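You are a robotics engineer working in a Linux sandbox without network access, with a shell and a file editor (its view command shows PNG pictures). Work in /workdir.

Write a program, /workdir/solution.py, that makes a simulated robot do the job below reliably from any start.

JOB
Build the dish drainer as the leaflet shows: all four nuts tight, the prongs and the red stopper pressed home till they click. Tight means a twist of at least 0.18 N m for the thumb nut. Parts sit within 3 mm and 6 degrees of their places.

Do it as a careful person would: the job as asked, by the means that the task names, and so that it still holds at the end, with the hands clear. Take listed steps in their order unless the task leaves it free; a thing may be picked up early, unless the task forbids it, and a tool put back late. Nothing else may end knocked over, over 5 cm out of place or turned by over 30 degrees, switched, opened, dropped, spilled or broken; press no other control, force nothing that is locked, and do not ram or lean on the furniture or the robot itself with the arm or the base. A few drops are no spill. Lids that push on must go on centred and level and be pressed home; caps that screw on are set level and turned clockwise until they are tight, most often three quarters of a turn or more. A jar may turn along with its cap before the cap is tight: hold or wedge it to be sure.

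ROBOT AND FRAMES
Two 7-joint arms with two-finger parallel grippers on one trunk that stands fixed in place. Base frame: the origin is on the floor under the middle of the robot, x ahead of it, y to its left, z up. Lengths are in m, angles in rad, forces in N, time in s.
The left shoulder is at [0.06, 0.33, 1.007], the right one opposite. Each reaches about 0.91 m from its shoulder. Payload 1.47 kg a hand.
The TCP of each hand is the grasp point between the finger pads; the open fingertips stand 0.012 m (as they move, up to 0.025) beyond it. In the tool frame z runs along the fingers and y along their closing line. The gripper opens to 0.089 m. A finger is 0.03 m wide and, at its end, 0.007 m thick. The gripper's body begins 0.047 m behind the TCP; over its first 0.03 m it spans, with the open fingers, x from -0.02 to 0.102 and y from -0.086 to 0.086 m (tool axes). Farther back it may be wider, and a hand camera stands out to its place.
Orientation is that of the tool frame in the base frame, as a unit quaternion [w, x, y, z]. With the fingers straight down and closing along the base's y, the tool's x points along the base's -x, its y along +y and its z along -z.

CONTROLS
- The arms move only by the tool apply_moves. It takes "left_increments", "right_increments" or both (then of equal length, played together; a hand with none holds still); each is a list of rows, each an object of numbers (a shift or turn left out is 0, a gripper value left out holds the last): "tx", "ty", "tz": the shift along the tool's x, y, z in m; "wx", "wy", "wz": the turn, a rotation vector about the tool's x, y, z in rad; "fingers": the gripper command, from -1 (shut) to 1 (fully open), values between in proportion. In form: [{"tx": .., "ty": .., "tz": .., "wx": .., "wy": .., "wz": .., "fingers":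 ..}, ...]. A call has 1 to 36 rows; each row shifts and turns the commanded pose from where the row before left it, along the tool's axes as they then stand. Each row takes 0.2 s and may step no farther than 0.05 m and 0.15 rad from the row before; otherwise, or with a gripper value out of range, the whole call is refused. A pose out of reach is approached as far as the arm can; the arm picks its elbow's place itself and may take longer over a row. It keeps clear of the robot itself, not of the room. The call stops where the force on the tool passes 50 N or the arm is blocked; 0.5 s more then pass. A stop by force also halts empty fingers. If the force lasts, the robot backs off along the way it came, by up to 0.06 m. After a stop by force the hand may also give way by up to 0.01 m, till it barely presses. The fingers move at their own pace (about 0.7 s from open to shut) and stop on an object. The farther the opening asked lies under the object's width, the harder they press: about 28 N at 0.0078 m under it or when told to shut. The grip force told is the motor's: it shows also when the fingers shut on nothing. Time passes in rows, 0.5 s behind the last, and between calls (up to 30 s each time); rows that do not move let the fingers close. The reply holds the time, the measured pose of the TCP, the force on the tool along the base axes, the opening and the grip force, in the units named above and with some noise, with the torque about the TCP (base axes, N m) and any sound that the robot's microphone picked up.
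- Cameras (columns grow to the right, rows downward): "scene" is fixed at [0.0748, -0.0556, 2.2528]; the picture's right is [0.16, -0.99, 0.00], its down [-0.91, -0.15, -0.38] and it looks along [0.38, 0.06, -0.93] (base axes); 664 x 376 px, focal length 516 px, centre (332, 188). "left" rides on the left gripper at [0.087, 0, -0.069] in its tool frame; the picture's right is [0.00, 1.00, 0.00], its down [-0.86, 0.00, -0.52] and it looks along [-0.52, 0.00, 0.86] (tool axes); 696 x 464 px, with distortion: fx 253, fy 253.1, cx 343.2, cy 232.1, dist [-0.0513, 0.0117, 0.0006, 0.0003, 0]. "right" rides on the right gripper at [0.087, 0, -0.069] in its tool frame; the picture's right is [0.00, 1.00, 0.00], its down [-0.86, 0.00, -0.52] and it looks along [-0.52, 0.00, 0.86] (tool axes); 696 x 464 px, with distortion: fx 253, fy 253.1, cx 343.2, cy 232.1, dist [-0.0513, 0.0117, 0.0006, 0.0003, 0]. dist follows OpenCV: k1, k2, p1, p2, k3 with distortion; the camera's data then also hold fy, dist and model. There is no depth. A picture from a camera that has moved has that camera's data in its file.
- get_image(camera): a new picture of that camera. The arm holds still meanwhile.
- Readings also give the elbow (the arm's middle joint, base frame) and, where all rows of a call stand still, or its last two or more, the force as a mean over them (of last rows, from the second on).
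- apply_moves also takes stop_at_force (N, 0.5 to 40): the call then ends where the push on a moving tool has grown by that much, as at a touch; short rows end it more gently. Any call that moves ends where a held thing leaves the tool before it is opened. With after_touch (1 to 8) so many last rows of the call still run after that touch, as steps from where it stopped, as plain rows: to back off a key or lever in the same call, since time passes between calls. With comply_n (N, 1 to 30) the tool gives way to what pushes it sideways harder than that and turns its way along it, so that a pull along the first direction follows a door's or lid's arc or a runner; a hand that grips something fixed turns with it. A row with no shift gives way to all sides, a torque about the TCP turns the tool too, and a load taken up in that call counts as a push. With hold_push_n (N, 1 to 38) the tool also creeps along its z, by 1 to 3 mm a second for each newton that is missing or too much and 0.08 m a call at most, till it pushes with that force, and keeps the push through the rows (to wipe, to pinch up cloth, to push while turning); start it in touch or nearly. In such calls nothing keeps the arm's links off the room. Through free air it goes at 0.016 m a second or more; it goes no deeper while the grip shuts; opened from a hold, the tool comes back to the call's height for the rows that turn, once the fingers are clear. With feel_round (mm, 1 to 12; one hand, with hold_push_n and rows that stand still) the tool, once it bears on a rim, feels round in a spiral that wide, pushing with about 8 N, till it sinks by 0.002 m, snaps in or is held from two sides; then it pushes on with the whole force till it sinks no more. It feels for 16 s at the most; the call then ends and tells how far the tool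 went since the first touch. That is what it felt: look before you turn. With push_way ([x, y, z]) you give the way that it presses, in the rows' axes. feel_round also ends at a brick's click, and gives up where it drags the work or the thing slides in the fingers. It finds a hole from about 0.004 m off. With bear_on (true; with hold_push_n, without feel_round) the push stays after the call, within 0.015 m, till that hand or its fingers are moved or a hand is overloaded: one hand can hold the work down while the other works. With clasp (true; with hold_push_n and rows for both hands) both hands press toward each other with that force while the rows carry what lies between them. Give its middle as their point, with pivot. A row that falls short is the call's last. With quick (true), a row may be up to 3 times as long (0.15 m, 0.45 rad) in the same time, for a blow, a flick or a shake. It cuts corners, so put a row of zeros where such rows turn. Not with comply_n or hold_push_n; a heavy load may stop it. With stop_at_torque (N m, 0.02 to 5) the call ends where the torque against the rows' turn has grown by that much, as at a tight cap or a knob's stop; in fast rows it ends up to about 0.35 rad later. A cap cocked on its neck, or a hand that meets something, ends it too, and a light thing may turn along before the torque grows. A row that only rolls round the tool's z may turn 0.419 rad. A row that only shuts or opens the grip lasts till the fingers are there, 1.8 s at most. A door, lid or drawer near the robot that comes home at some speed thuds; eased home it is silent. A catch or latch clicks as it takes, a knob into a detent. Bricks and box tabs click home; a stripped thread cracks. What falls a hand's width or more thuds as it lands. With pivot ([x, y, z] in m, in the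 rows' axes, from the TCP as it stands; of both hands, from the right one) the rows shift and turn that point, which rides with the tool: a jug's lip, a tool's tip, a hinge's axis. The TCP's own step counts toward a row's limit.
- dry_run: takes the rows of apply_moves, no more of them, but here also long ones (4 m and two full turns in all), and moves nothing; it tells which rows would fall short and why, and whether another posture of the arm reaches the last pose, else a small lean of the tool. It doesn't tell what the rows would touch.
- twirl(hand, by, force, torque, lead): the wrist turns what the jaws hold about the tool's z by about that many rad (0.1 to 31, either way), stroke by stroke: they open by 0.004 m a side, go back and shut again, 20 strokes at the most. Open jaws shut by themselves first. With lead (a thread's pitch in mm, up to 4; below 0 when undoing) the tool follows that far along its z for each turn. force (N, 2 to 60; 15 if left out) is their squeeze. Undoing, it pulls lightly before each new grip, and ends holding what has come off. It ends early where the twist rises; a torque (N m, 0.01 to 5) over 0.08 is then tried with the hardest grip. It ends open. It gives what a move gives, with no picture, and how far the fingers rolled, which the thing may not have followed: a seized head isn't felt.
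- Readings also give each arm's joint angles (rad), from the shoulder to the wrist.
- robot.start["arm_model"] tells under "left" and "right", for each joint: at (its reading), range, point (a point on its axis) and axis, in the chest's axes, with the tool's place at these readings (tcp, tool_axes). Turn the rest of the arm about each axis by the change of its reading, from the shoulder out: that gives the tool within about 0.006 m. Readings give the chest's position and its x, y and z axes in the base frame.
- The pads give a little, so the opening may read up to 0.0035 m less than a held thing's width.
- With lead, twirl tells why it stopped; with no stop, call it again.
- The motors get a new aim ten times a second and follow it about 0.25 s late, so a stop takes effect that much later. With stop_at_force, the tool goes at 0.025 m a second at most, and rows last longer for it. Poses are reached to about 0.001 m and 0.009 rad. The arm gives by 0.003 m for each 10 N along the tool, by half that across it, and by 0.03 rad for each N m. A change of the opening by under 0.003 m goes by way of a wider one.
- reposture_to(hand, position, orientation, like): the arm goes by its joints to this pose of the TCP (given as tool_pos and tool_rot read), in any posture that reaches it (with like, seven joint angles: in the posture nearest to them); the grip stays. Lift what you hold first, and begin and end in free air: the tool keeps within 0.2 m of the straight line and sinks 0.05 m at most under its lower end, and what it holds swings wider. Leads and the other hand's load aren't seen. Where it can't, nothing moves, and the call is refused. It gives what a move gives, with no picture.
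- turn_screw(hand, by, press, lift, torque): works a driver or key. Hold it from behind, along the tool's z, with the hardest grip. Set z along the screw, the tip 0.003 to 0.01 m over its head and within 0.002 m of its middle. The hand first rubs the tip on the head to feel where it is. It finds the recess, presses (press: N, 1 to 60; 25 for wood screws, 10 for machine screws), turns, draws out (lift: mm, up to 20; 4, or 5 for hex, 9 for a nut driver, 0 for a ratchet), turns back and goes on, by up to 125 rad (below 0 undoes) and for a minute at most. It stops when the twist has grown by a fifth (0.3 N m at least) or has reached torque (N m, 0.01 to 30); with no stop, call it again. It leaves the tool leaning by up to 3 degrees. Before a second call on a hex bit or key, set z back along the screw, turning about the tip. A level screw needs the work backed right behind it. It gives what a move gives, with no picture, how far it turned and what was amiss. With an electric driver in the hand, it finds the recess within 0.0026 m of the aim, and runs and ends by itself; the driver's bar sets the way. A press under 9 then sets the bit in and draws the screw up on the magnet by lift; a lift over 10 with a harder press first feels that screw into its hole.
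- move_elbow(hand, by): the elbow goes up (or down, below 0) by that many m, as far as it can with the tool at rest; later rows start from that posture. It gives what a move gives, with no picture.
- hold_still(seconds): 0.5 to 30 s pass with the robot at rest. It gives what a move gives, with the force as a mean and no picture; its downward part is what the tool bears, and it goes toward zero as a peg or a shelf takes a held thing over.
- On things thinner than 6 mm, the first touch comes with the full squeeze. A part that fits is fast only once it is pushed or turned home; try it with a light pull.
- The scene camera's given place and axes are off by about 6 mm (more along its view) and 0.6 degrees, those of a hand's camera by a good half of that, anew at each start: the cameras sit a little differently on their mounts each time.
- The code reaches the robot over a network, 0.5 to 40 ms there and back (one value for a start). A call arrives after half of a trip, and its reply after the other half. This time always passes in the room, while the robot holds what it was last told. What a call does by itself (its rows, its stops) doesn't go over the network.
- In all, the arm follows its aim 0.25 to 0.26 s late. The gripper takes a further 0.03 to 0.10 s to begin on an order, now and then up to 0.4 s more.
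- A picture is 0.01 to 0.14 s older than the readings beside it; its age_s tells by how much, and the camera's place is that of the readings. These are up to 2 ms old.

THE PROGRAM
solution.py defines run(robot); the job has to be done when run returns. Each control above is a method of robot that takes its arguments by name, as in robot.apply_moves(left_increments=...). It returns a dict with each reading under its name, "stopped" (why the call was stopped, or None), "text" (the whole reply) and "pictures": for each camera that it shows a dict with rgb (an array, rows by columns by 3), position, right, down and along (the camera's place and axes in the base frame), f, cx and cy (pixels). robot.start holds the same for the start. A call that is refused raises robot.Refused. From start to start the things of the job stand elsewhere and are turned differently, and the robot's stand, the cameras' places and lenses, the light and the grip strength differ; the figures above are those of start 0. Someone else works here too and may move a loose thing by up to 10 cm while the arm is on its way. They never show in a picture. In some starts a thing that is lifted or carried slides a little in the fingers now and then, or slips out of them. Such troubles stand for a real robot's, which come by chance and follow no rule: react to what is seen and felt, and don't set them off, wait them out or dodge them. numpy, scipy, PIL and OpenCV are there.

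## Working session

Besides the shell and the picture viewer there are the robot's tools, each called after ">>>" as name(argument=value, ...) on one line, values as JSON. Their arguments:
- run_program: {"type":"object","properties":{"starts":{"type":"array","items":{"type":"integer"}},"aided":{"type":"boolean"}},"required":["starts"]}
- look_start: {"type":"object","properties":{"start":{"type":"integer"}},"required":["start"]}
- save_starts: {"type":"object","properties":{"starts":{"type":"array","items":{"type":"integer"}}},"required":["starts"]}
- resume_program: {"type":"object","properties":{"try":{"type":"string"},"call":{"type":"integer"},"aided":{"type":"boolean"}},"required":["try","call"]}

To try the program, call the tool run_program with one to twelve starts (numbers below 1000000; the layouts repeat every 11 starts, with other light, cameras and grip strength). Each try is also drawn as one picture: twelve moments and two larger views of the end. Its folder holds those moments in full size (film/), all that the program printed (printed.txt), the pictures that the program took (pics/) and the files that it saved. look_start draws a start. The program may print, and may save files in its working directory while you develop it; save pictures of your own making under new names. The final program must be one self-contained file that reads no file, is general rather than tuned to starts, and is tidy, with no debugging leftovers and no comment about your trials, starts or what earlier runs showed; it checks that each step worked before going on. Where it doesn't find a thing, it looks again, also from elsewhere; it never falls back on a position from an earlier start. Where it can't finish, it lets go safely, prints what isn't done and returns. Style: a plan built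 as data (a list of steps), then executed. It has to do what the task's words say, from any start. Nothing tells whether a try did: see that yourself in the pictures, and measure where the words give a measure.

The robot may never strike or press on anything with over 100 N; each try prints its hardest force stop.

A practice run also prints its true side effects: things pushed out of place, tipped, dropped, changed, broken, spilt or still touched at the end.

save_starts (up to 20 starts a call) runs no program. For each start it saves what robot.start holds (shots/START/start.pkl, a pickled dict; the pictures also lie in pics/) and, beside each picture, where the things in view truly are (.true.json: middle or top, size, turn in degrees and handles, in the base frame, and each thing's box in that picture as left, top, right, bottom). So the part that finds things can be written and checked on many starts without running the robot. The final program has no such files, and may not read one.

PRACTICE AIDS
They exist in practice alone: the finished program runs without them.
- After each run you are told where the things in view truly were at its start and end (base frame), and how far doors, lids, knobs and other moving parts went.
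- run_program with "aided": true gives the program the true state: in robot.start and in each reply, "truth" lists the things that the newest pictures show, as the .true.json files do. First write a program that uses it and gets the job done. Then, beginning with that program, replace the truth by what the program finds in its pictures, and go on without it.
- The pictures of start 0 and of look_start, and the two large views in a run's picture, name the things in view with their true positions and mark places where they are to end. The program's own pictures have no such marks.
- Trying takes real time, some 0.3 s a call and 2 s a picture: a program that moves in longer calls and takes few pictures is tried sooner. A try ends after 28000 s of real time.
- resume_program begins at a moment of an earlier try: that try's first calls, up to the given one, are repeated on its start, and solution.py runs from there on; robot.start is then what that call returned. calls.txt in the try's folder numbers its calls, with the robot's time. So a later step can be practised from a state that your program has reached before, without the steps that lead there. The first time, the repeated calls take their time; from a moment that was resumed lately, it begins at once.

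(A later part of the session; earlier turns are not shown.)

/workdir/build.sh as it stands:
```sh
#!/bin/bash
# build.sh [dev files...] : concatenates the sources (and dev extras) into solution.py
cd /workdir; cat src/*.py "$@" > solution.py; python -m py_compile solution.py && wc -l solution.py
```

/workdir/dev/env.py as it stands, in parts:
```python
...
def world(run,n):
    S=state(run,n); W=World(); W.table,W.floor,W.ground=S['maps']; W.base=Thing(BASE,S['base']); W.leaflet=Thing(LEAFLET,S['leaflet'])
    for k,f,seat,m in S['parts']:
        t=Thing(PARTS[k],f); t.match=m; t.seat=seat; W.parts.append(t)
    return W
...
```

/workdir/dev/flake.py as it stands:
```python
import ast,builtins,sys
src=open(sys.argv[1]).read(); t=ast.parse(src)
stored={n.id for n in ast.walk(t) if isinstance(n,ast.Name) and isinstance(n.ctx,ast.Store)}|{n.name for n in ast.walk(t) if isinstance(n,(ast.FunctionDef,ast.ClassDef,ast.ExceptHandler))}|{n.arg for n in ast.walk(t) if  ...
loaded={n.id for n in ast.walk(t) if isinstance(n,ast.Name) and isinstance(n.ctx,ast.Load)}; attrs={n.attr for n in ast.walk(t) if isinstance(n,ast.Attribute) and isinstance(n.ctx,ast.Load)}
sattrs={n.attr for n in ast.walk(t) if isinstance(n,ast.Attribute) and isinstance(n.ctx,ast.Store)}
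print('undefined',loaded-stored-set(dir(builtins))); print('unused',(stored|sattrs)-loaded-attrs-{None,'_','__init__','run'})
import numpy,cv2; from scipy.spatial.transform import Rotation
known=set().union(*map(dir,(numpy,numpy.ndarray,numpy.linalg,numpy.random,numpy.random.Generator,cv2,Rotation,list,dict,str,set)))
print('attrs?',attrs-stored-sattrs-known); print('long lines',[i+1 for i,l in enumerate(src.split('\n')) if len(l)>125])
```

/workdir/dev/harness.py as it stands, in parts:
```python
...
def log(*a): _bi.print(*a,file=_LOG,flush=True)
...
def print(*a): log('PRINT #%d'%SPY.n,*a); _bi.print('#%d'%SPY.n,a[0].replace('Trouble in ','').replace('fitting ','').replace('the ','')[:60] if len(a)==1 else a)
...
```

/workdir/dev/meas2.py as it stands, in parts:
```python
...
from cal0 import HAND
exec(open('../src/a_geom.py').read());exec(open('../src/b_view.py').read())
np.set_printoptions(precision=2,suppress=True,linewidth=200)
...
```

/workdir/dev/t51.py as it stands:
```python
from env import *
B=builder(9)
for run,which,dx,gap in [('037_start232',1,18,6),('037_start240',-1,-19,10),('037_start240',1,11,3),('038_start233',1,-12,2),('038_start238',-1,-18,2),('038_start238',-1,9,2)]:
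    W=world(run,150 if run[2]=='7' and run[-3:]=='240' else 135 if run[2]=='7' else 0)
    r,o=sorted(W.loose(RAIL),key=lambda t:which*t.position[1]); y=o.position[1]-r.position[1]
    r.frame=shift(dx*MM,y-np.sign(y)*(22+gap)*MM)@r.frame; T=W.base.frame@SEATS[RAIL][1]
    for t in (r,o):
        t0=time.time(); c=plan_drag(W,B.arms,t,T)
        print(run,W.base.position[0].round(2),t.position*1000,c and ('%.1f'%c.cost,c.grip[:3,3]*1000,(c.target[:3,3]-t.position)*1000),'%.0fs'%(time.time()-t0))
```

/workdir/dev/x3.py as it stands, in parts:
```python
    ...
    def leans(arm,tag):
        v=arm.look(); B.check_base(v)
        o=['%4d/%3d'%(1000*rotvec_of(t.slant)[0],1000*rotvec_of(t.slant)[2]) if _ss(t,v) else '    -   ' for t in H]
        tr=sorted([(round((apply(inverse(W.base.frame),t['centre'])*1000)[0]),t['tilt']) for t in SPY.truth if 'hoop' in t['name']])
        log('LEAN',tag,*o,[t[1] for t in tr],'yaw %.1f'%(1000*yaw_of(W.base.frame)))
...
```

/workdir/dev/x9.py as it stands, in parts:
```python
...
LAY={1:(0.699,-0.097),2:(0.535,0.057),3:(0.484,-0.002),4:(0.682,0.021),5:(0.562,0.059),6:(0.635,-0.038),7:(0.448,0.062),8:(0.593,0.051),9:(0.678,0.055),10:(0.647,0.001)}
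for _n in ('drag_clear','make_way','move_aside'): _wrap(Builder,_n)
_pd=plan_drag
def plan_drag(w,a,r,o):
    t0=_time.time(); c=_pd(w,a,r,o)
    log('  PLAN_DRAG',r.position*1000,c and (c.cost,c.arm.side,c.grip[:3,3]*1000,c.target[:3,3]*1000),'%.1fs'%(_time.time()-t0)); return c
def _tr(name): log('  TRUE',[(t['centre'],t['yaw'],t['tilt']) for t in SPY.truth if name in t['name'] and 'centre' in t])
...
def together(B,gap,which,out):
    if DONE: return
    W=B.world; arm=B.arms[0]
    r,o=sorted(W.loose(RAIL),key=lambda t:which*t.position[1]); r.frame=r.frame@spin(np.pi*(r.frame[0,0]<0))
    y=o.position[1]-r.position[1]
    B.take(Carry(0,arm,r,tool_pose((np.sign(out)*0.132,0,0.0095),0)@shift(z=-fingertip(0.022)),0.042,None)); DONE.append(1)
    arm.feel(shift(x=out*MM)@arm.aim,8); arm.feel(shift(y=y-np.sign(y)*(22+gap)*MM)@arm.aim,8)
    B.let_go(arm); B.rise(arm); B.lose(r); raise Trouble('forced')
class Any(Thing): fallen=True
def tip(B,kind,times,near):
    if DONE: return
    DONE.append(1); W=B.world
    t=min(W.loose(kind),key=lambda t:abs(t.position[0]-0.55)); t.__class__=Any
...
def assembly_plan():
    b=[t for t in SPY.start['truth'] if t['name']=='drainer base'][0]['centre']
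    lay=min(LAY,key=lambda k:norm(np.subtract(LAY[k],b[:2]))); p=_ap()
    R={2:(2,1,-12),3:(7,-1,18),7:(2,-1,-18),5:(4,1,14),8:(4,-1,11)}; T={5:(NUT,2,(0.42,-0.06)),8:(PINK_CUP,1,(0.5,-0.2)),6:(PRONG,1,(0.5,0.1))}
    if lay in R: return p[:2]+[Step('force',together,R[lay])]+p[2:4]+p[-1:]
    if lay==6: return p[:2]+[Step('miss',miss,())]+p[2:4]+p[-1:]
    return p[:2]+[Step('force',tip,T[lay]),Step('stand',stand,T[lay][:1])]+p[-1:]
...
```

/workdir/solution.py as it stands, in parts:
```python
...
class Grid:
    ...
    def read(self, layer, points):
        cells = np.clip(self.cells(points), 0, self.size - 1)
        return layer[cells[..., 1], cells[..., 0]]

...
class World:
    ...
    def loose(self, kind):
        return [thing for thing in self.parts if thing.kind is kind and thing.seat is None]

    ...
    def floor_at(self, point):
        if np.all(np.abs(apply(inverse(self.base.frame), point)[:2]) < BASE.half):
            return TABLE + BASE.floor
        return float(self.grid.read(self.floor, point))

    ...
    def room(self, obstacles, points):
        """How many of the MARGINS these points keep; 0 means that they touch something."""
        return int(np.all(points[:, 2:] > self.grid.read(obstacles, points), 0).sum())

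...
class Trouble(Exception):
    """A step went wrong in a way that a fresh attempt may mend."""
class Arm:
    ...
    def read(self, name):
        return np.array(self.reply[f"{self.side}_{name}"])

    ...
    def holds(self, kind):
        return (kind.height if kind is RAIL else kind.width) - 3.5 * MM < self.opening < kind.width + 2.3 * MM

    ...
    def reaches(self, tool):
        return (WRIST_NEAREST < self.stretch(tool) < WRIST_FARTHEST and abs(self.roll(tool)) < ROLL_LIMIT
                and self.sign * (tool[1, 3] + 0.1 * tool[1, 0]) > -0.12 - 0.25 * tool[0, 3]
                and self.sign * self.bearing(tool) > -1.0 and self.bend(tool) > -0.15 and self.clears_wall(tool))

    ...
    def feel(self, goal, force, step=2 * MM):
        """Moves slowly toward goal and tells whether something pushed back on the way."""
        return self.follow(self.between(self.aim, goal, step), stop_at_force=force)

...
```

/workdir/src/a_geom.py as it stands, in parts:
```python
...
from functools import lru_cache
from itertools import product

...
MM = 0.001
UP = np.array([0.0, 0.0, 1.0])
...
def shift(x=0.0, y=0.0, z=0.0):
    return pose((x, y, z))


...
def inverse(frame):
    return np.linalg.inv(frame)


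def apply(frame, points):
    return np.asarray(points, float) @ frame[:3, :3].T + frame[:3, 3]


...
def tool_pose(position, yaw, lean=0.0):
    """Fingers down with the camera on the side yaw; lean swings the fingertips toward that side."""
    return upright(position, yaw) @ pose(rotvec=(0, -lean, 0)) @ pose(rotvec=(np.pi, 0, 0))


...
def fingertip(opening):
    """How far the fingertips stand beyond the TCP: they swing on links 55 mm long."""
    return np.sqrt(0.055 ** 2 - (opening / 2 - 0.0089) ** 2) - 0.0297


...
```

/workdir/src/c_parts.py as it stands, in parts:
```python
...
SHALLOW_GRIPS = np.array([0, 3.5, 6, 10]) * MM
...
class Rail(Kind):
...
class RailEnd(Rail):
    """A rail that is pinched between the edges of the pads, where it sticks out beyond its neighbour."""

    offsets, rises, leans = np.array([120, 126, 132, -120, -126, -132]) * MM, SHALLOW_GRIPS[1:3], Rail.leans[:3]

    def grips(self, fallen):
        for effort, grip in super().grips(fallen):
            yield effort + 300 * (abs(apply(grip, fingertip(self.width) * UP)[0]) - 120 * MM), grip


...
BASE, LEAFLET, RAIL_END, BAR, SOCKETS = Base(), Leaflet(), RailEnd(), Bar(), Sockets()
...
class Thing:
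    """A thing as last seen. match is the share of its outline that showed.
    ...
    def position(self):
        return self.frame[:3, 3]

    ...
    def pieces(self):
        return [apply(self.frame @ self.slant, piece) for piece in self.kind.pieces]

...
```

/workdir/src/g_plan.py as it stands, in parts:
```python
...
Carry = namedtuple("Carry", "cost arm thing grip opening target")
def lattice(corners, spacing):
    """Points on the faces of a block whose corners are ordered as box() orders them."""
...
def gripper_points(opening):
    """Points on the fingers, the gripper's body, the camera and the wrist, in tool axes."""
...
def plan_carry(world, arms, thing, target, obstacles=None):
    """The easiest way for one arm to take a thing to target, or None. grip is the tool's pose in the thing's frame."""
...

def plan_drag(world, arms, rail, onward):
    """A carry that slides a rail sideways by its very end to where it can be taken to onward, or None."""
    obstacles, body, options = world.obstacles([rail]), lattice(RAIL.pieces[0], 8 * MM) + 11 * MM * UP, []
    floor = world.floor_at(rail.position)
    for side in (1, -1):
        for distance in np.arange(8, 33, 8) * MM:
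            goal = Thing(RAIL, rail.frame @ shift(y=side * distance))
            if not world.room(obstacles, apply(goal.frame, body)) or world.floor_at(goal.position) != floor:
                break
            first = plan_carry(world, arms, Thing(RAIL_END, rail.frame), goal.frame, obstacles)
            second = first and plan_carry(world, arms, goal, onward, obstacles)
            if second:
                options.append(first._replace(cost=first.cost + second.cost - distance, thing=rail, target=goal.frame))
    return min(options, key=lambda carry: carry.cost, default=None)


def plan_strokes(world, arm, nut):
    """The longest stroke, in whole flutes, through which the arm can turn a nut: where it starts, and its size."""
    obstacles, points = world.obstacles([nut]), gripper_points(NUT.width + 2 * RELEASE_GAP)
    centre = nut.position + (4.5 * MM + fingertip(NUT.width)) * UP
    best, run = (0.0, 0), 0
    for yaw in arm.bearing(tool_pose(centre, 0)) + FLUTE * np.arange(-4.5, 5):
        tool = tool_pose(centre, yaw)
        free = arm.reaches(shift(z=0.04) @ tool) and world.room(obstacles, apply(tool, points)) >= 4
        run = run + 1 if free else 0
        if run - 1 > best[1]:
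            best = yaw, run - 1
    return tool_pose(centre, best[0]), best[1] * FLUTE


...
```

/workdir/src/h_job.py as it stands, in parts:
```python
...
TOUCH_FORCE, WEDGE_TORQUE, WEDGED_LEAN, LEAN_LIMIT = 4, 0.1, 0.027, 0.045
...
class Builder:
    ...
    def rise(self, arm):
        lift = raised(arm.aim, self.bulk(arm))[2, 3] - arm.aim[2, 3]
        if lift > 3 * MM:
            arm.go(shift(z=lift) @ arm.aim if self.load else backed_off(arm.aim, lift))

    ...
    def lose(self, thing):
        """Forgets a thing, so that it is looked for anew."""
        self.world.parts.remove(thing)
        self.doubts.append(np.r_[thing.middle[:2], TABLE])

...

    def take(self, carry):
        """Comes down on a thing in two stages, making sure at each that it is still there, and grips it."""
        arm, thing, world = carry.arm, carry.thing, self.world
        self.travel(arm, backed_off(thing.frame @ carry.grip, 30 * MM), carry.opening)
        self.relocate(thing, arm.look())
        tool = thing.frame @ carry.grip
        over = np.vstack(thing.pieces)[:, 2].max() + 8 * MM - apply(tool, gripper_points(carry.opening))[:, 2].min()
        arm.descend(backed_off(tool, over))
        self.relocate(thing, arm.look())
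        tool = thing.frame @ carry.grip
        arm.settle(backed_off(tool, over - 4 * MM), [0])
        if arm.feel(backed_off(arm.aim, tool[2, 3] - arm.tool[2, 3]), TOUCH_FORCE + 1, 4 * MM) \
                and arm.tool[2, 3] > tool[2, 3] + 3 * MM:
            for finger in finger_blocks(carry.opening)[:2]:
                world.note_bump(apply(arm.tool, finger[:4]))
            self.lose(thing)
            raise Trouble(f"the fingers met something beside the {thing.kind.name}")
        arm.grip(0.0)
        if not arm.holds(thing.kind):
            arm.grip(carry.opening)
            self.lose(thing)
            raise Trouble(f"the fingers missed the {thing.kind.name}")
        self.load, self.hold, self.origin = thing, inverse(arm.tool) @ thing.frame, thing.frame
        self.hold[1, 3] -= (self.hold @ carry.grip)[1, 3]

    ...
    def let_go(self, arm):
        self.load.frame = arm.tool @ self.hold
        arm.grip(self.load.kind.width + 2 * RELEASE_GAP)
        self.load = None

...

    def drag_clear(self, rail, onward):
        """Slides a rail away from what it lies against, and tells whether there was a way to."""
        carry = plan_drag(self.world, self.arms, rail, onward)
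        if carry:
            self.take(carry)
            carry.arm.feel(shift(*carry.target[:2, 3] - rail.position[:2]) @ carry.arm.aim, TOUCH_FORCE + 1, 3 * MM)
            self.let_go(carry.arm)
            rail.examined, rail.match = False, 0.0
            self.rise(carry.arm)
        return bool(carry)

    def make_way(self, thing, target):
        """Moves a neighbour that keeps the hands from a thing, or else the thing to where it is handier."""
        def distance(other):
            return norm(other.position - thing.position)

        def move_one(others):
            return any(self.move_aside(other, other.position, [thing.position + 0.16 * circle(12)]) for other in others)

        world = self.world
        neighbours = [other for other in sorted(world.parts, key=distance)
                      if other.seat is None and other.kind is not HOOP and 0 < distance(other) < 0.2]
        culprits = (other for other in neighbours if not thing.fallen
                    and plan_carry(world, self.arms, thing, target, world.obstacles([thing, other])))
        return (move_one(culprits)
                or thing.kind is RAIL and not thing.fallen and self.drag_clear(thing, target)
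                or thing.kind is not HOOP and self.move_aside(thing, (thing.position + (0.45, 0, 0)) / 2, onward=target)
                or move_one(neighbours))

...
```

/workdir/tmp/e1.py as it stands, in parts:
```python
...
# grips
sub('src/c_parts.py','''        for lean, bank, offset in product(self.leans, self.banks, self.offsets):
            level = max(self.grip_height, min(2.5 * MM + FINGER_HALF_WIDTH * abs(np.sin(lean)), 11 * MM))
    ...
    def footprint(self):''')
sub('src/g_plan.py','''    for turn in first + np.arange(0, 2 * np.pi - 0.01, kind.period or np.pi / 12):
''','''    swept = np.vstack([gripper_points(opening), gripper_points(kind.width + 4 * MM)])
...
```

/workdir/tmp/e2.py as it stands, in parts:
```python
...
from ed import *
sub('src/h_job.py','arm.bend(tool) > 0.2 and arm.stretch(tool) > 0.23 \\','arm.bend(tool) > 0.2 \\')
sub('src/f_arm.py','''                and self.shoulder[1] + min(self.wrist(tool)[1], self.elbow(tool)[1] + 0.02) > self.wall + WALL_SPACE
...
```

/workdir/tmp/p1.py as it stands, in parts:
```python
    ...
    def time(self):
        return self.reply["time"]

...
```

```bash
cd /workdir; python - <<'E'
def rep(f,a,b):
    s=open(f).read(); assert s.count(a)==1,(f,a,s.count(a)); open(f,'w').write(s.replace(a,b))
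def between(f,a,b,new):
    s=open(f).read(); i=s.index(a); j=s.index(b,i); open(f,'w').write(s[:i]+new+s[j:])
between('src/g_plan.py','def plan_drag(','def plan_strokes(','''def plan_drag(world, arms, rails, onward):
    """A carry that slides one of the rails sideways by its very end to where it can be taken to onward, or None."""
    body, options = lattice(RAIL.pieces[0], 8 * MM) + 11 * MM * UP, []
    for rail, side in product(rails, (1, -1)):
        obstacles, floor = world.obstacles([rail]), world.floor_at(rail.position)
        for distance in np.arange(8, 33, 8) * MM:
            goal = Thing(RAIL, rail.frame @ shift(y=side * distance))
            flank = apply(goal.frame, (0, side * 5 * MM, 0))
            if not world.room(obstacles, apply(goal.frame, body)) or world.floor_at(flank) != floor:
                break
            first = plan_carry(world, arms, Thing(RAIL_END, rail.frame), goal.frame, obstacles)
            second = first and plan_carry(world, arms, goal, onward, obstacles)
            if second:
                options.append(first._replace(cost=first.cost + second.cost - distance, thing=rail, target=goal.frame))
    return min(options, key=lambda carry: carry.cost, default=None)


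def plan_push(world, arms, rails):
    """A carry that pushes one of two rails along the other with the shut fingers, till its end sticks out, or None."""
    obstacles = world.obstacles()
    for (rail, other), arm, yaw in product(permutations(rails, 2), arms, (0, np.pi)):
        ahead, aside, _ = apply(inverse(rail.frame), other.position)
        way = -np.copysign(1, ahead)
        grip = tool_pose((-way * (RAIL.length / 2 + 21 * MM), 0, 10.5 * MM + fingertip(0.0)), yaw)
        tool = rail.frame @ grip
        if abs(ahead) < 12 * MM and abs(aside) < 2 * RAIL.width and arm.reaches(shift(z=0.11) @ tool) \\
                and world.room(obstacles, apply(tool, gripper_points(0.0))):
            return Carry(0.0, arm, rail, grip, 0.0, rail.frame @ shift(x=ahead + way * 23 * MM))
    return None


''')
rep('src/a_geom.py','import product','import permutations, product')
between('src/h_job.py','    def drag_clear(','    def make_way(','''    def part_rails(self, onward):
        """Slides a rail away from what it lies against, and tells whether there was a way to."""
        rails = [rail for rail in self.world.loose(RAIL) if not rail.fallen]
        carry = plan_drag(self.world, self.arms, rails, onward) or plan_push(self.world, self.arms, rails)
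        if carry:
            arm, rail = carry.arm, carry.thing
            self.approach(carry)
            arm.grip(0.0)
            arm.feel(shift(*carry.target[:2, 3] - rail.position[:2]) @ arm.aim, TOUCH_FORCE, 3 * MM)
            arm.grip(carry.opening)
            rail.frame, rail.examined, rail.match = carry.target, False, 0.0
            self.rise(arm)
        return bool(carry)

''')
rep('src/h_job.py','thing.kind is RAIL and not thing.fallen and self.drag_clear(thing, target)','thing.kind is RAIL and not thing.fallen and self.part_rails(target)')
rep('src/h_job.py','''    def take(self, carry):
        """Comes down on a thing in two stages, making sure at each that it is still there, and grips it."""''','''    def approach(self, carry):
        """Comes down on a thing in two stages, making sure at each that it is still there."""''')
rep('src/h_job.py','''{thing.kind.name}")
        arm.grip(0.0)
        if not arm.holds(thing.kind):''','''{thing.kind.name}")

    def take(self, carry):
        arm, thing = carry.arm, carry.thing
        self.approach(carry)
        arm.grip(0.0)
        if not arm.holds(thing.kind):''')
rep('src/c_parts.py','''    offsets, rises, leans = np.array([120, 126, 132, -120, -126, -132]) * MM, SHALLOW_GRIPS[1:3], Rail.leans[:3]''','''    offsets, rises, leans = np.array([120, 126, 131, -120, -126, -131]) * MM, SHALLOW_GRIPS[1:3], Rail.leans[:3]''')
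s=open('dev/x9.py').read()
s=s.replace("'drag_clear'","'part_rails','approach'").replace("log('  PLAN_DRAG',r.position*1000,","log('  PLAN_DRAG',c and c.thing.position*1000,")
s=s.replace("R={2:(2,1,-12),3:(7,-1,18),7:(2,-1,-18),5:(4,1,14),8:(4,-1,11)}","R={2:(2,1,-12),3:(7,-1,18),7:(2,-1,-18),5:(3,1,-13),8:(5,-1,-13)}")
s=s.replace("    B.let_go(arm); B.rise(arm); B.lose(r); raise Trouble('forced')\nclass","""    B.let_go(arm); B.rise(arm)
    if out==-13:
        B.approach(Carry(0,arm,r,tool_pose((-0.146,0,0.0105+fingertip(0.0)),0),0.0,None)); arm.feel(shift(x=18*MM)@arm.aim,8); B.rise(arm)
    B.lose(r); raise Trouble('forced')
class""")
open('dev/x9.py','w').write(s)
s=open('dev/t51.py').read()
s=s[:s.index('    for t in (r,o)')]+'''    t0=time.time(); c=plan_drag(W,B.arms,[r,o],T) or plan_push(W,B.arms,[r,o])
    print(run,dx,c and ('%.1f'%c.cost,c.thing.position*1000,c.grip[:3,3]*1000,(c.target[:3,3]-c.thing.position)*1000),'%.0fs'%(time.time()-t0))
'''
s=s.replace("('038_start238',-1,9,2)]","('038_start238',-1,9,2),('037_start240',1,1,3),('038_start233',1,-5,2)]")
open('dev/t51.py','w').write(s)
E
cd dev; python t51.py; cd ..; ./build.sh; python dev/flake.py solution.py; ./build.sh dev/harness.py dev/x9.py
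```

```text
037_start232 18 ('14.3', array([645.7 , 206.26, 744.  ]), array([-127.23,    0.  ,   33.29]), array([-0.02, 24.  ,  0.  ])) 3s
037_start240 -19 ('12.7', array([626.36, 332.48, 744.  ]), array([-131.  ,    0.  ,   34.26]), array([ 0.01, 32.  ,  0.  ])) 4s
037_start240 11 ('19.8', array([645.36, 355.29, 744.  ]), array([-127.23,    0.  ,   33.29]), array([ 0.01, 32.  ,  0.  ])) 3s
038_start233 -12 ('19.2', array([544.5 , 356.16, 744.  ]), array([131.  ,   0.  ,  31.76]), array([-0.01, 32.  ,  0.  ])) 4s
038_start238 -18 ('20.0', array([395.09, 300.1 , 744.  ]), array([127.23,   0.  ,  35.79]), array([  0.05, -24.  ,   0.  ])) 1s
038_start238 9 ('0.0', array([404.07, 324.1 , 744.  ]), array([-146.  ,    0.  ,   35.08]), array([13.98,  0.02,  0.  ])) 1s
037_start240 1 ('0.0', array([646.11, 330.29, 744.  ]), array([-146.  ,    0.  ,   35.08]), array([22.19, -0.06,  0.  ])) 1s
038_start233 -5 ('0.0', array([539.66, 332.16, 744.  ]), array([146.  ,   0.  ,  35.08]), array([-18.12,  -0.03,   0.  ])) 1s
2054 solution.py
undefined set()
unused set()
attrs? {'Refused', 'arguments', '_replace', 'reposture_to', 'label', 'get_image', 'apply_moves'}
long lines []
2222 solution.py
```

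>>> run_program(starts=[233,234,238,236,239,237], aided=true)

```text
start 233: the program ran to its end; ended at 368 s after 238 calls; force stops 0; side effects: none; picture: runs/039_start233/film.png
truly, at the start (base frame, m): drainer base middle [0.535, 0.057, 0.764], turned -93.0 degrees; beech rail middle [0.545, 0.3, 0.752], turned 0.0 degrees; beech rail middle [0.545, 0.355, 0.752], turned 0.0 degrees; plate hoop middle [0.62, -0.167, 0.791], turned -90.0 degrees; plate hoop middle [0.62, -0.205, 0.791], turned -90.0 degrees; plate hoop middle [0.62, -0.243, 0.791], turned -90.0 degrees; plate hoop middle [0.62, -0.281, 0.791], turned -90.0 degrees; plate hoop middle [0.62, -0.319, 0.791], turned -90.0 degrees; plate hoop middle [0.62, -0.357, 0.791], turned -90.0 degrees; cutlery cup middle [0.544, -0.461, 0.784], turned -151.0 degrees; cutlery cup middle [0.853, -0.269, 0.784], turned -172.0 degrees; thumb nut middle [0.467, 0.468, 0.752], turned 51.0 degrees; thumb nut middle [0.738, 0.289, 0.748], turned -149.0 degrees; thumb nut middle [0.804, 0.437, 0.748], turned -145.0 degrees; thumb nut middle [0.518, 0.491, 0.752], turned 72.0 degrees; glass prong middle [0.369, 0.266, 0.783], turned 130.0 degrees
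truly, at the end (base frame, m): drainer base middle [0.535, 0.057, 0.764], turned -93.0 degrees; beech rail middle [0.618, 0.088, 0.768], turned -93.0 degrees; beech rail middle [0.509, 0.094, 0.768], turned -93.0 degrees; plate hoop middle [0.62, -0.167, 0.791], turned -90.0 degrees; plate hoop middle [0.62, -0.205, 0.791], turned -90.0 degrees; plate hoop middle [0.62, -0.243, 0.791], turned -90.0 degrees; plate hoop middle [0.62, -0.281, 0.791], turned -90.0 degrees; plate hoop middle [0.62, -0.319, 0.791], turned -90.0 degrees; plate hoop middle [0.62, -0.357, 0.791], turned -90.0 degrees; cutlery cup middle [0.544, -0.461, 0.784], turned -151.0 degrees; cutlery cup middle [0.853, -0.269, 0.784], turned -172.0 degrees; thumb nut middle [0.467, 0.468, 0.752], turned 51.0 degrees; thumb nut middle [0.738, 0.289, 0.748], turned -149.0 degrees; thumb nut middle [0.804, 0.437, 0.748], turned -145.0 degrees; thumb nut middle [0.518, 0.491, 0.752], turned 72.0 degrees; glass prong middle [0.369, 0.266, 0.783], turned 130.0 degrees
#124 force: forced
#238 The dish drainer is built.

start 234: the program ran to its end; ended at 207 s after 128 calls; force stops 0; side effects: none; picture: runs/039_start234/film.png
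truly, at the start (base frame, m): drainer base middle [0.484, -0.002, 0.764], turned 6.0 degrees; beech rail middle [0.495, 0.2, 0.752], turned 0.0 degrees; beech rail middle [0.495, 0.255, 0.752], turned 0.0 degrees; plate hoop middle [0.59, -0.26, 0.791], turned -93.0 degrees; plate hoop middle [0.588, -0.298, 0.791], turned -93.0 degrees; plate hoop middle [0.586, -0.336, 0.791], turned -93.0 degrees; plate hoop middle [0.585, -0.374, 0.791], turned -93.0 degrees; plate hoop middle [0.583, -0.412, 0.791], turned -93.0 degrees; plate hoop middle [0.581, -0.45, 0.791], turned -93.0 degrees; cutlery cup middle [0.475, -0.344, 0.788], turned 178.0 degrees; cutlery cup middle [0.548, -0.562, 0.784], turned 170.0 degrees; thumb nut middle [0.525, 0.473, 0.748], turned 13.0 degrees; thumb nut middle [0.663, 0.397, 0.748], turned 151.0 degrees; thumb nut middle [0.367, 0.312, 0.752], turned 84.0 degrees; thumb nut middle [0.501, 0.385, 0.752], turned -142.0 degrees; glass prong middle [0.628, 0.3, 0.787], turned 91.0 degrees
truly, at the end (base frame, m): drainer base middle [0.484, -0.002, 0.764], turned 6.0 degrees; beech rail middle [0.495, 0.2, 0.752], turned 0.0 degrees; beech rail middle [0.495, 0.255, 0.752], turned 0.0 degrees; plate hoop middle [0.59, -0.26, 0.791], turned -93.0 degrees; plate hoop middle [0.588, -0.298, 0.791], turned -93.0 degrees; plate hoop middle [0.586, -0.336, 0.791], turned -93.0 degrees; plate hoop middle [0.585, -0.374, 0.791], turned -93.0 degrees; plate hoop middle [0.583, -0.412, 0.791], turned -93.0 degrees; plate hoop middle [0.581, -0.45, 0.791], turned -93.0 degrees; cutlery cup middle [0.475, -0.344, 0.788], turned 178.0 degrees; cutlery cup middle [0.548, -0.562, 0.784], turned 170.0 degrees; thumb nut middle [0.525, 0.473,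 0.748], turned 13.0 degrees; thumb nut middle [0.663, 0.397, 0.748], turned 151.0 degrees; thumb nut middle [0.367, 0.312, 0.752], turned 84.0 degrees; thumb nut middle [0.501, 0.385, 0.752], turned -142.0 degrees; glass prong middle [0.628, 0.298, 0.787], turned 90.0 degrees
#116 force: left hand was stopped on its way down
#120 force: left hand was stopped on its way down
#124 force: left hand was stopped on its way down
#128 Not done: force, rail 1 of 2, rail 2 of 2, taking hands away

start 238: the program ran to its end; ended at 405 s after 275 calls; force stops 0; side effects: none; picture: runs/039_start238/film.png
truly, at the start (base frame, m): drainer base middle [0.448, 0.062, 0.764], turned -89.0 degrees; beech rail middle [0.395, 0.3, 0.752], turned 0.0 degrees; beech rail middle [0.395, 0.355, 0.752], turned 0.0 degrees; plate hoop middle [0.47, -0.166, 0.791], turned -90.0 degrees; plate hoop middle [0.47, -0.205, 0.791], turned -90.0 degrees; plate hoop middle [0.47, -0.243, 0.791], turned -90.0 degrees; plate hoop middle [0.47, -0.281, 0.791], turned -90.0 degrees; plate hoop middle [0.47, -0.318, 0.791], turned -90.0 degrees; plate hoop middle [0.47, -0.356, 0.791], turned -90.0 degrees; cutlery cup middle [0.529, -0.443, 0.784], turned 177.0 degrees; cutlery cup middle [0.352, -0.269, 0.788], turned -169.0 degrees; thumb nut middle [0.363, 0.413, 0.752], turned -44.0 degrees; thumb nut middle [0.675, 0.434, 0.748], turned 108.0 degrees; thumb nut middle [0.21, 0.205, 0.748], turned -88.0 degrees; thumb nut middle [0.265, 0.582, 0.748], turned -57.0 degrees; glass prong middle [0.219, 0.353, 0.783], turned -17.0 degrees
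truly, at the end (base frame, m): drainer base middle [0.448, 0.062, 0.764], turned -89.0 degrees; beech rail middle [0.42, 0.097, 0.768], turned -89.0 degrees; beech rail middle [0.53, 0.1, 0.768], turned -89.0 degrees; plate hoop middle [0.47, -0.166, 0.791], turned -90.0 degrees; plate hoop middle [0.47, -0.205, 0.791], turned -90.0 degrees; plate hoop middle [0.47, -0.243, 0.791], turned -90.0 degrees; plate hoop middle [0.47, -0.281, 0.791], turned -90.0 degrees; plate hoop middle [0.47, -0.318, 0.791], turned -90.0 degrees; plate hoop middle [0.47, -0.356, 0.791], turned -90.0 degrees; cutlery cup middle [0.529, -0.443, 0.784], turned 177.0 degrees; cutlery cup middle [0.352, -0.269, 0.788], turned -169.0 degrees; thumb nut middle [0.364, 0.412, 0.752], turned -44.0 degrees; thumb nut middle [0.675, 0.434, 0.748], turned 108.0 degrees; thumb nut middle [0.21, 0.205, 0.748], turned -88.0 degrees; thumb nut middle [0.265, 0.582, 0.748], turned -57.0 degrees; glass prong middle [0.219, 0.353, 0.783], turned -17.0 degrees
#132 force: forced
#275 The dish drainer is built.

start 236: the program ran to its end; ended at 430 s after 279 calls; force stops 0; side effects: none; picture: runs/039_start236/film.png
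truly, at the start (base frame, m): drainer base middle [0.562, 0.059, 0.764], turned -87.0 degrees; beech rail middle [0.545, 0.3, 0.752], turned 0.0 degrees; beech rail middle [0.545, 0.355, 0.752], turned 0.0 degrees; plate hoop middle [0.62, -0.166, 0.791], turned -90.0 degrees; plate hoop middle [0.62, -0.205, 0.791], turned -90.0 degrees; plate hoop middle [0.62, -0.243, 0.791], turned -90.0 degrees; plate hoop middle [0.62, -0.281, 0.791], turned -90.0 degrees; plate hoop middle [0.62, -0.318, 0.791], turned -90.0 degrees; plate hoop middle [0.62, -0.356, 0.791], turned -90.0 degrees; cutlery cup middle [0.589, -0.459, 0.784], turned 168.0 degrees; cutlery cup middle [0.388, 0.136, 0.784], turned 90.0 degrees; thumb nut middle [0.527, 0.591, 0.748], turned 121.0 degrees; thumb nut middle [0.769, 0.349, 0.748], turned 48.0 degrees; thumb nut middle [0.629, 0.454, 0.752], turned -36.0 degrees; thumb nut middle [0.664, 0.403, 0.752], turned 151.0 degrees; glass prong middle [0.474, 0.586, 0.783], turned 65.0 degrees
truly, at the end (base frame, m): drainer base middle [0.562, 0.059, 0.764], turned -87.0 degrees; beech rail middle [0.533, 0.093, 0.768], turned -87.0 degrees; beech rail middle [0.642, 0.099, 0.768], turned -87.0 degrees; plate hoop middle [0.62, -0.166, 0.791], turned -90.0 degrees; plate hoop middle [0.62, -0.205, 0.791], turned -90.0 degrees; plate hoop middle [0.62, -0.243, 0.791], turned -90.0 degrees; plate hoop middle [0.62, -0.281, 0.791], turned -90.0 degrees; plate hoop middle [0.62, -0.318, 0.791], turned -90.0 degrees; plate hoop middle [0.62, -0.356, 0.791], turned -90.0 degrees; cutlery cup middle [0.589, -0.459, 0.784], turned 168.0 degrees; cutlery cup middle [0.388, 0.136, 0.784], turned 90.0 degrees; thumb nut middle [0.527, 0.591,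 0.748], turned 121.0 degrees; thumb nut middle [0.769, 0.349, 0.748], turned 48.0 degrees; glass prong middle [0.474, 0.586, 0.783], turned 65.0 degrees; glass prong middle [0.59, 0.401, 0.787], turned -28.0 degrees; glass prong middle [0.764, 0.437, 0.783], turned 170.0 degrees
#129 force: forced
#279 The dish drainer is built.

start 239: the program ran to its end; ended at 200 s after 124 calls; force stops 0; side effects: none; picture: runs/039_start239/film.png
truly, at the start (base frame, m): drainer base middle [0.593, 0.051, 0.764], turned -89.0 degrees; beech rail middle [0.545, 0.3, 0.752], turned 0.0 degrees; beech rail middle [0.545, 0.355, 0.752], turned 0.0 degrees; plate hoop middle [0.62, -0.166, 0.791], turned -90.0 degrees; plate hoop middle [0.62, -0.205, 0.791], turned -90.0 degrees; plate hoop middle [0.62, -0.243, 0.791], turned -90.0 degrees; plate hoop middle [0.62, -0.281, 0.791], turned -90.0 degrees; plate hoop middle [0.62, -0.318, 0.791], turned -90.0 degrees; plate hoop middle [0.62, -0.356, 0.791], turned -90.0 degrees; cutlery cup middle [0.398, 0.049, 0.784], turned -14.0 degrees; cutlery cup middle [0.584, -0.438, 0.784], turned -67.0 degrees; thumb nut middle [0.375, 0.33, 0.748], turned 71.0 degrees; thumb nut middle [0.504, 0.445, 0.752], turned -54.0 degrees; thumb nut middle [0.417, 0.161, 0.748], turned -75.0 degrees; thumb nut middle [0.596, 0.576, 0.748], turned 51.0 degrees; glass prong middle [0.569, 0.485, 0.787], turned -4.0 degrees
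truly, at the end (base frame, m): drainer base middle [0.593, 0.051, 0.764], turned -89.0 degrees; beech rail middle [0.545, 0.3, 0.752], turned 0.0 degrees; beech rail middle [0.545, 0.355, 0.752], turned 0.0 degrees; plate hoop middle [0.62, -0.166, 0.791], turned -90.0 degrees; plate hoop middle [0.62, -0.205, 0.791], turned -90.0 degrees; plate hoop middle [0.62, -0.243, 0.791], turned -90.0 degrees; plate hoop middle [0.62, -0.281, 0.791], turned -90.0 degrees; plate hoop middle [0.62, -0.318, 0.791], turned -90.0 degrees; plate hoop middle [0.62, -0.356, 0.791], turned -90.0 degrees; cutlery cup middle [0.398, 0.049, 0.784], turned -14.0 degrees; cutlery cup middle [0.584, -0.438, 0.784], turned -67.0 degrees; thumb nut middle [0.375, 0.33, 0.748], turned 71.0 degrees; thumb nut middle [0.504, 0.445, 0.752], turned -54.0 degrees; thumb nut middle [0.417, 0.161, 0.748], turned -75.0 degrees; thumb nut middle [0.596, 0.576, 0.748], turned 51.0 degrees; glass prong middle [0.569, 0.485, 0.787], turned -4.0 degrees
#114 force: left hand was stopped on its way down
#118 force: left hand was stopped on its way down
#122 force: left hand was stopped on its way down
#124 Not done: force, rail 1 of 2, rail 2 of 2, taking hands away

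start 237: the program ran to its end; ended at 394 s after 258 calls; force stops 0; side effects: none; picture: runs/039_start237/film.png
truly, at the start (base frame, m): drainer base middle [0.635, -0.038, 0.764], turned -87.0 degrees; beech rail middle [0.595, 0.2, 0.752], turned 0.0 degrees; beech rail middle [0.595, 0.255, 0.752], turned 0.0 degrees; plate hoop middle [0.67, -0.266, 0.791], turned -90.0 degrees; plate hoop middle [0.67, -0.304, 0.791], turned -90.0 degrees; plate hoop middle [0.67, -0.343, 0.791], turned -90.0 degrees; plate hoop middle [0.67, -0.381, 0.791], turned -90.0 degrees; plate hoop middle [0.67, -0.418, 0.791], turned -90.0 degrees; plate hoop middle [0.67, -0.456, 0.791], turned -90.0 degrees; cutlery cup middle [0.554, -0.279, 0.788], turned 8.0 degrees; cutlery cup middle [0.447, -0.128, 0.784], turned 4.0 degrees; thumb nut middle [0.64, 0.463, 0.748], turned 127.0 degrees; thumb nut middle [0.478, 0.337, 0.752], turned 110.0 degrees; thumb nut middle [0.808, 0.345, 0.748], turned 177.0 degrees; thumb nut middle [0.491, 0.388, 0.752], turned 115.0 degrees; glass prong middle [0.628, 0.321, 0.787], turned -178.0 degrees
truly, at the end (base frame, m): drainer base middle [0.601, -0.034, 0.764], turned -88.0 degrees; beech rail middle [0.572, 0.0, 0.768], turned -88.0 degrees; beech rail middle [0.68, 0.006, 0.768], turned -88.0 degrees; plate hoop middle [0.67, -0.266, 0.791], turned -90.0 degrees; plate hoop middle [0.67, -0.304, 0.791], turned -90.0 degrees; plate hoop middle [0.67, -0.343, 0.791], turned -90.0 degrees; plate hoop middle [0.67, -0.381, 0.791], turned -90.0 degrees; plate hoop middle [0.67, -0.418, 0.791], turned -90.0 degrees; plate hoop middle [0.67, -0.456, 0.791], turned -90.0 degrees; cutlery cup middle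 [0.554, -0.279, 0.788], turned 8.0 degrees; cutlery cup middle [0.509, -0.34, 0.788], turned -9.0 degrees; thumb nut middle [0.64, 0.463, 0.748], turned 127.0 degrees; thumb nut middle [0.478, 0.337, 0.752], turned 110.0 degrees; thumb nut middle [0.808, 0.345, 0.748], turned 177.0 degrees; glass prong middle [0.628, 0.321, 0.787], turned -178.0 degrees; glass prong middle [0.706, 0.361, 0.787], turned -45.0 degrees
#171 rail 1 of 2: TEST let go
#258 The dish drainer is built.
```

```bash
cd /workdir/runs; for s in 233 234 238 236 239; do echo == $s; grep -E "PLAN_DRAG|TRUE|^> (approach)" 039_start$s/log.txt | sed 's/np.float64//g; s/array//g' | cut -c1-150; done; echo == 237;  grep -E "ROCK|MISS|^> (take)|PRINT" 039_start237/log.txt | cut -c1-130
```

```text
== 233
> approach ('rail', 'left', ([544.5, 301.5, 744. ]), 'cost 0.0 lean 0.00')
  TRUE [([0.534, 0.33, 0.752], 0.0, 0), ([0.545, 0.355, 0.752], 0.0, 0)]
  PLAN_DRAG [544.4 355.2 744. ] ((18.548295350097998), 'left', ([131. ,   0. ,  31.8]), ([544.3, 387.2, 744. ])) 3.1s
> approach ('rail', 'left', ([544.4, 355.2, 744. ]), 'cost 18.5 lean 0.00')
  TRUE [([0.533, 0.33, 0.752], 0.0, 0), ([0.546, 0.388, 0.752], 0.0, 0)]
> approach ('rail', 'left', ([533. , 329.7, 744. ]), 'cost 0.4 lean 0.00')
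  TRUE [([0.618, 0.088, 0.768], -93.0, 0), ([0.546, 0.388, 0.752], 0.0, 0)]
> approach ('rail', 'left', ([545.3, 388.2, 744. ]), 'cost 0.1 lean 0.00')
== 234
> approach ('rail', 'left', ([495.3, 255.1, 744. ]), 'cost 0.0 lean 0.00')
> approach ('rail', 'left', ([495.1, 255.3, 744. ]), 'cost 0.0 lean 0.00')
> approach ('rail', 'left', ([495.4, 254.9, 744. ]), 'cost 0.0 lean 0.00')
== 238
> approach ('rail', 'left', ([394.8, 354.9, 744. ]), 'cost 0.0 lean 0.00')
  TRUE [([0.395, 0.3, 0.752], 0.0, 0), ([0.377, 0.325, 0.752], 0.0, 0)]
  PLAN_DRAG [395.1 299.7 744. ] ((20.025040944964292), 'left', ([127.2,   0. ,  35.8]), ([395. , 275.7, 744. ])) 1.9s
> approach ('rail', 'left', ([395.1, 299.7, 744. ]), 'cost 20.0 lean 0.15')
  TRUE [([0.395, 0.279, 0.752], 0.0, 0), ([0.377, 0.324, 0.752], 0.0, 0)]
> approach ('rail', 'left', ([377.4, 323.1, 744. ]), 'cost 6.8 lean 0.00')
  TRUE [([0.395, 0.279, 0.752], 0.0, 0), ([0.53, 0.1, 0.768], -89.0, 0)]
> approach ('rail', 'left', ([394.9, 278.1, 744. ]), 'cost 4.8 lean 0.00')
== 236
> approach ('rail', 'left', ([545.1, 300.5, 744. ]), 'cost 0.0 lean 0.00')
> approach ('rail', 'left', ([531.9, 328.4, 743.8]), 'cost 0.0 lean 0.00')
  TRUE [([0.544, 0.328, 0.752], 0.0, 0), ([0.545, 0.355, 0.752], 0.0, 0)]
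  PLAN_DRAG None None 1.4s
> approach ('rail', 'left', ([545.3, 355.5, 744. ]), 'cost 0.0 lean 0.00')
  TRUE [([0.544, 0.328, 0.752], 0.0, 0), ([0.562, 0.355, 0.752], 0.0, 0)]
  PLAN_DRAG [544.5 328.7 744. ] ((13.406074766373257), 'left', ([-127.2,    0. ,   33.3]), ([544.3, 296.7, 744. ])) 2.3s
> approach ('rail', 'left', ([544.5, 328.7, 744. ]), 'cost 13.4 lean -0.15')
  TRUE [([0.544, 0.315, 0.752], -1.0, 0), ([0.562, 0.355, 0.752], 0.0, 0)]
> approach ('rail', 'left', ([562.5, 355.5, 744. ]), 'cost 14.0 lean 0.00')
  TRUE [([0.544, 0.315, 0.752], -1.0, 0), ([0.642, 0.099, 0.768], -87.0, 0)]
> approach ('rail', 'left', ([544. , 315.2, 744. ]), 'cost 0.1 lean 0.00')
== 239
> approach ('rail', 'left', ([544.7, 354.9, 744. ]), 'cost 0.0 lean 0.00')
> approach ('rail', 'left', ([545.4, 354.6, 744. ]), 'cost 0.0 lean 0.00')
> approach ('rail', 'left', ([545.4, 355.1, 744. ]), 'cost 0.0 lean 0.00')
== 237
> take ('pink cup', 'right', array([ 447.2, -128.1,  740. ]), 'cost 0.0 lean 0.00')
> take ('rail', 'left', array([594.6, 256.1, 744. ]), 'cost 2.0 lean 0.15')
MISS 1 0.014
ROCK [-145.7   79.5   49.3   74.3   81.9   48. ] grip 28.1 base [0.1 0.  1.2]
PRINT #171 Trouble in fitting rail 1 of 2: TEST let go
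> take ('rail', 'left', array([677.2,   5.5, 779.5]), 'cost 1.0 lean 0.30')
ROCK [-145.9   76.2   49.1   73.2   83.1   30.5] grip 28.3 base [0.2 0.1 1. ]
ROCK [-146.5   85.3   38.9   72.8   84.    21.6] grip 28.2 base [ 1.7  0.1 -8.4]
ROCK [-147.3   84.3   20.    72.7   82.8   19.8] grip 28.0 base [ 1.6  0.1 -8.3]
> take ('rail', 'left', array([594.4, 200.9, 744. ]), 'cost 1.1 lean 0.00')
ROCK [-144.6  -28.9   49.5   75.4  -28.    49.1] grip 28.0 base [-0.1  0.  -0.1]
ROCK [-144.4  -27.1   49.5   75.6  -28.    49.1] grip 28.0 base [-0.1  0.5 -0.4]
ROCK [-144.2  -29.2   49.3   75.8  -28.2   49. ] grip 27.7 base [-0.1 -0.   0.3]
ROCK [-145.8  -27.7   48.7   74.2  -27.6   48.6] grip 28.0 base [-0.1  0.  -0.3]
ROCK [-145.9  -27.1   20.4   74.1  -27.3   20.7] grip 27.7 base [ 0.4  0.  -2.7]
PRINT #258 The dish drainer is built.
```

```bash
cd /workdir/runs; cat 0{18,19,20,21,22,23,24,25,26,27,28,29,35}_*/printed.txt | grep -iE "slipped|slid |where it was|isn't in its place" | sed -E 's/^#[0-9]+ //; s/Trouble in //; s/fitting //; s/the //g' | sort | uniq -c | sort -k2 | cut -c1-110; ls -d 0{18,19,20,21,22,23,24,25,26,27,28,29,35}_* | wc -l; cd ..; ./build.sh; python dev/flake.py solution.py; mkdir -p bak/c13; cp src/*.py bak/c13/; cp solution.py bak/solution_c13.py
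```

```text
      1 base isn't where it was
      1 bringing base within reach: nut isn't where it was
      1 green cup 1 of 1: green cup isn't where it was
      1 hoop 3 of 6: hoop isn't where it was
      1 hoop 5 of 6: hoop isn't where it was
      2 hoop 6 of 6: hoop isn't where it was
      1 load slipped out of fingers
      3 nut 1 of 4: nut isn't where it was
      1 nut 2 of 4: a nut isn't in its place
      1 nut 2 of 4: base isn't where it was
      1 nut 2 of 4: load slipped out of fingers
      8 nut 2 of 4: nut isn't where it was
      2 nut 2 of 4: nut slid in fingers
      2 nut 3 of 4: nut isn't where it was
      5 nut 3 of 4: nut slid in fingers
      1 nut 4 of 4: a nut isn't in its place
      1 nut 4 of 4: load slipped out of fingers
      1 nut 4 of 4: nut isn't where it was
      2 nut 4 of 4: nut slid in fingers
      1 pink cup 1 of 1: pink cup isn't where it was
      2 rail 1 of 2: a rail isn't in its place
      4 rail 1 of 2: rail isn't where it was
      2 rail 1 of 2: rail slipped out of fingers
      1 rail 2 of 2: load slipped out of fingers
      2 rail 2 of 2: rail isn't where it was
74
2054 solution.py
undefined set()
unused set()
attrs? {'get_image', 'arguments', '_replace', 'label', 'reposture_to', 'apply_moves', 'Refused'}
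long lines []cat: '021_*/printed.txt': No such file or directory
cat: '022_*/printed.txt': No such file or directory
cat: '023_*/printed.txt': No such file or directory
ls: cannot access '021_*': No such file or directory
ls: cannot access '022_*': No such file or directory
ls: cannot access '023_*': No such file or directory
```

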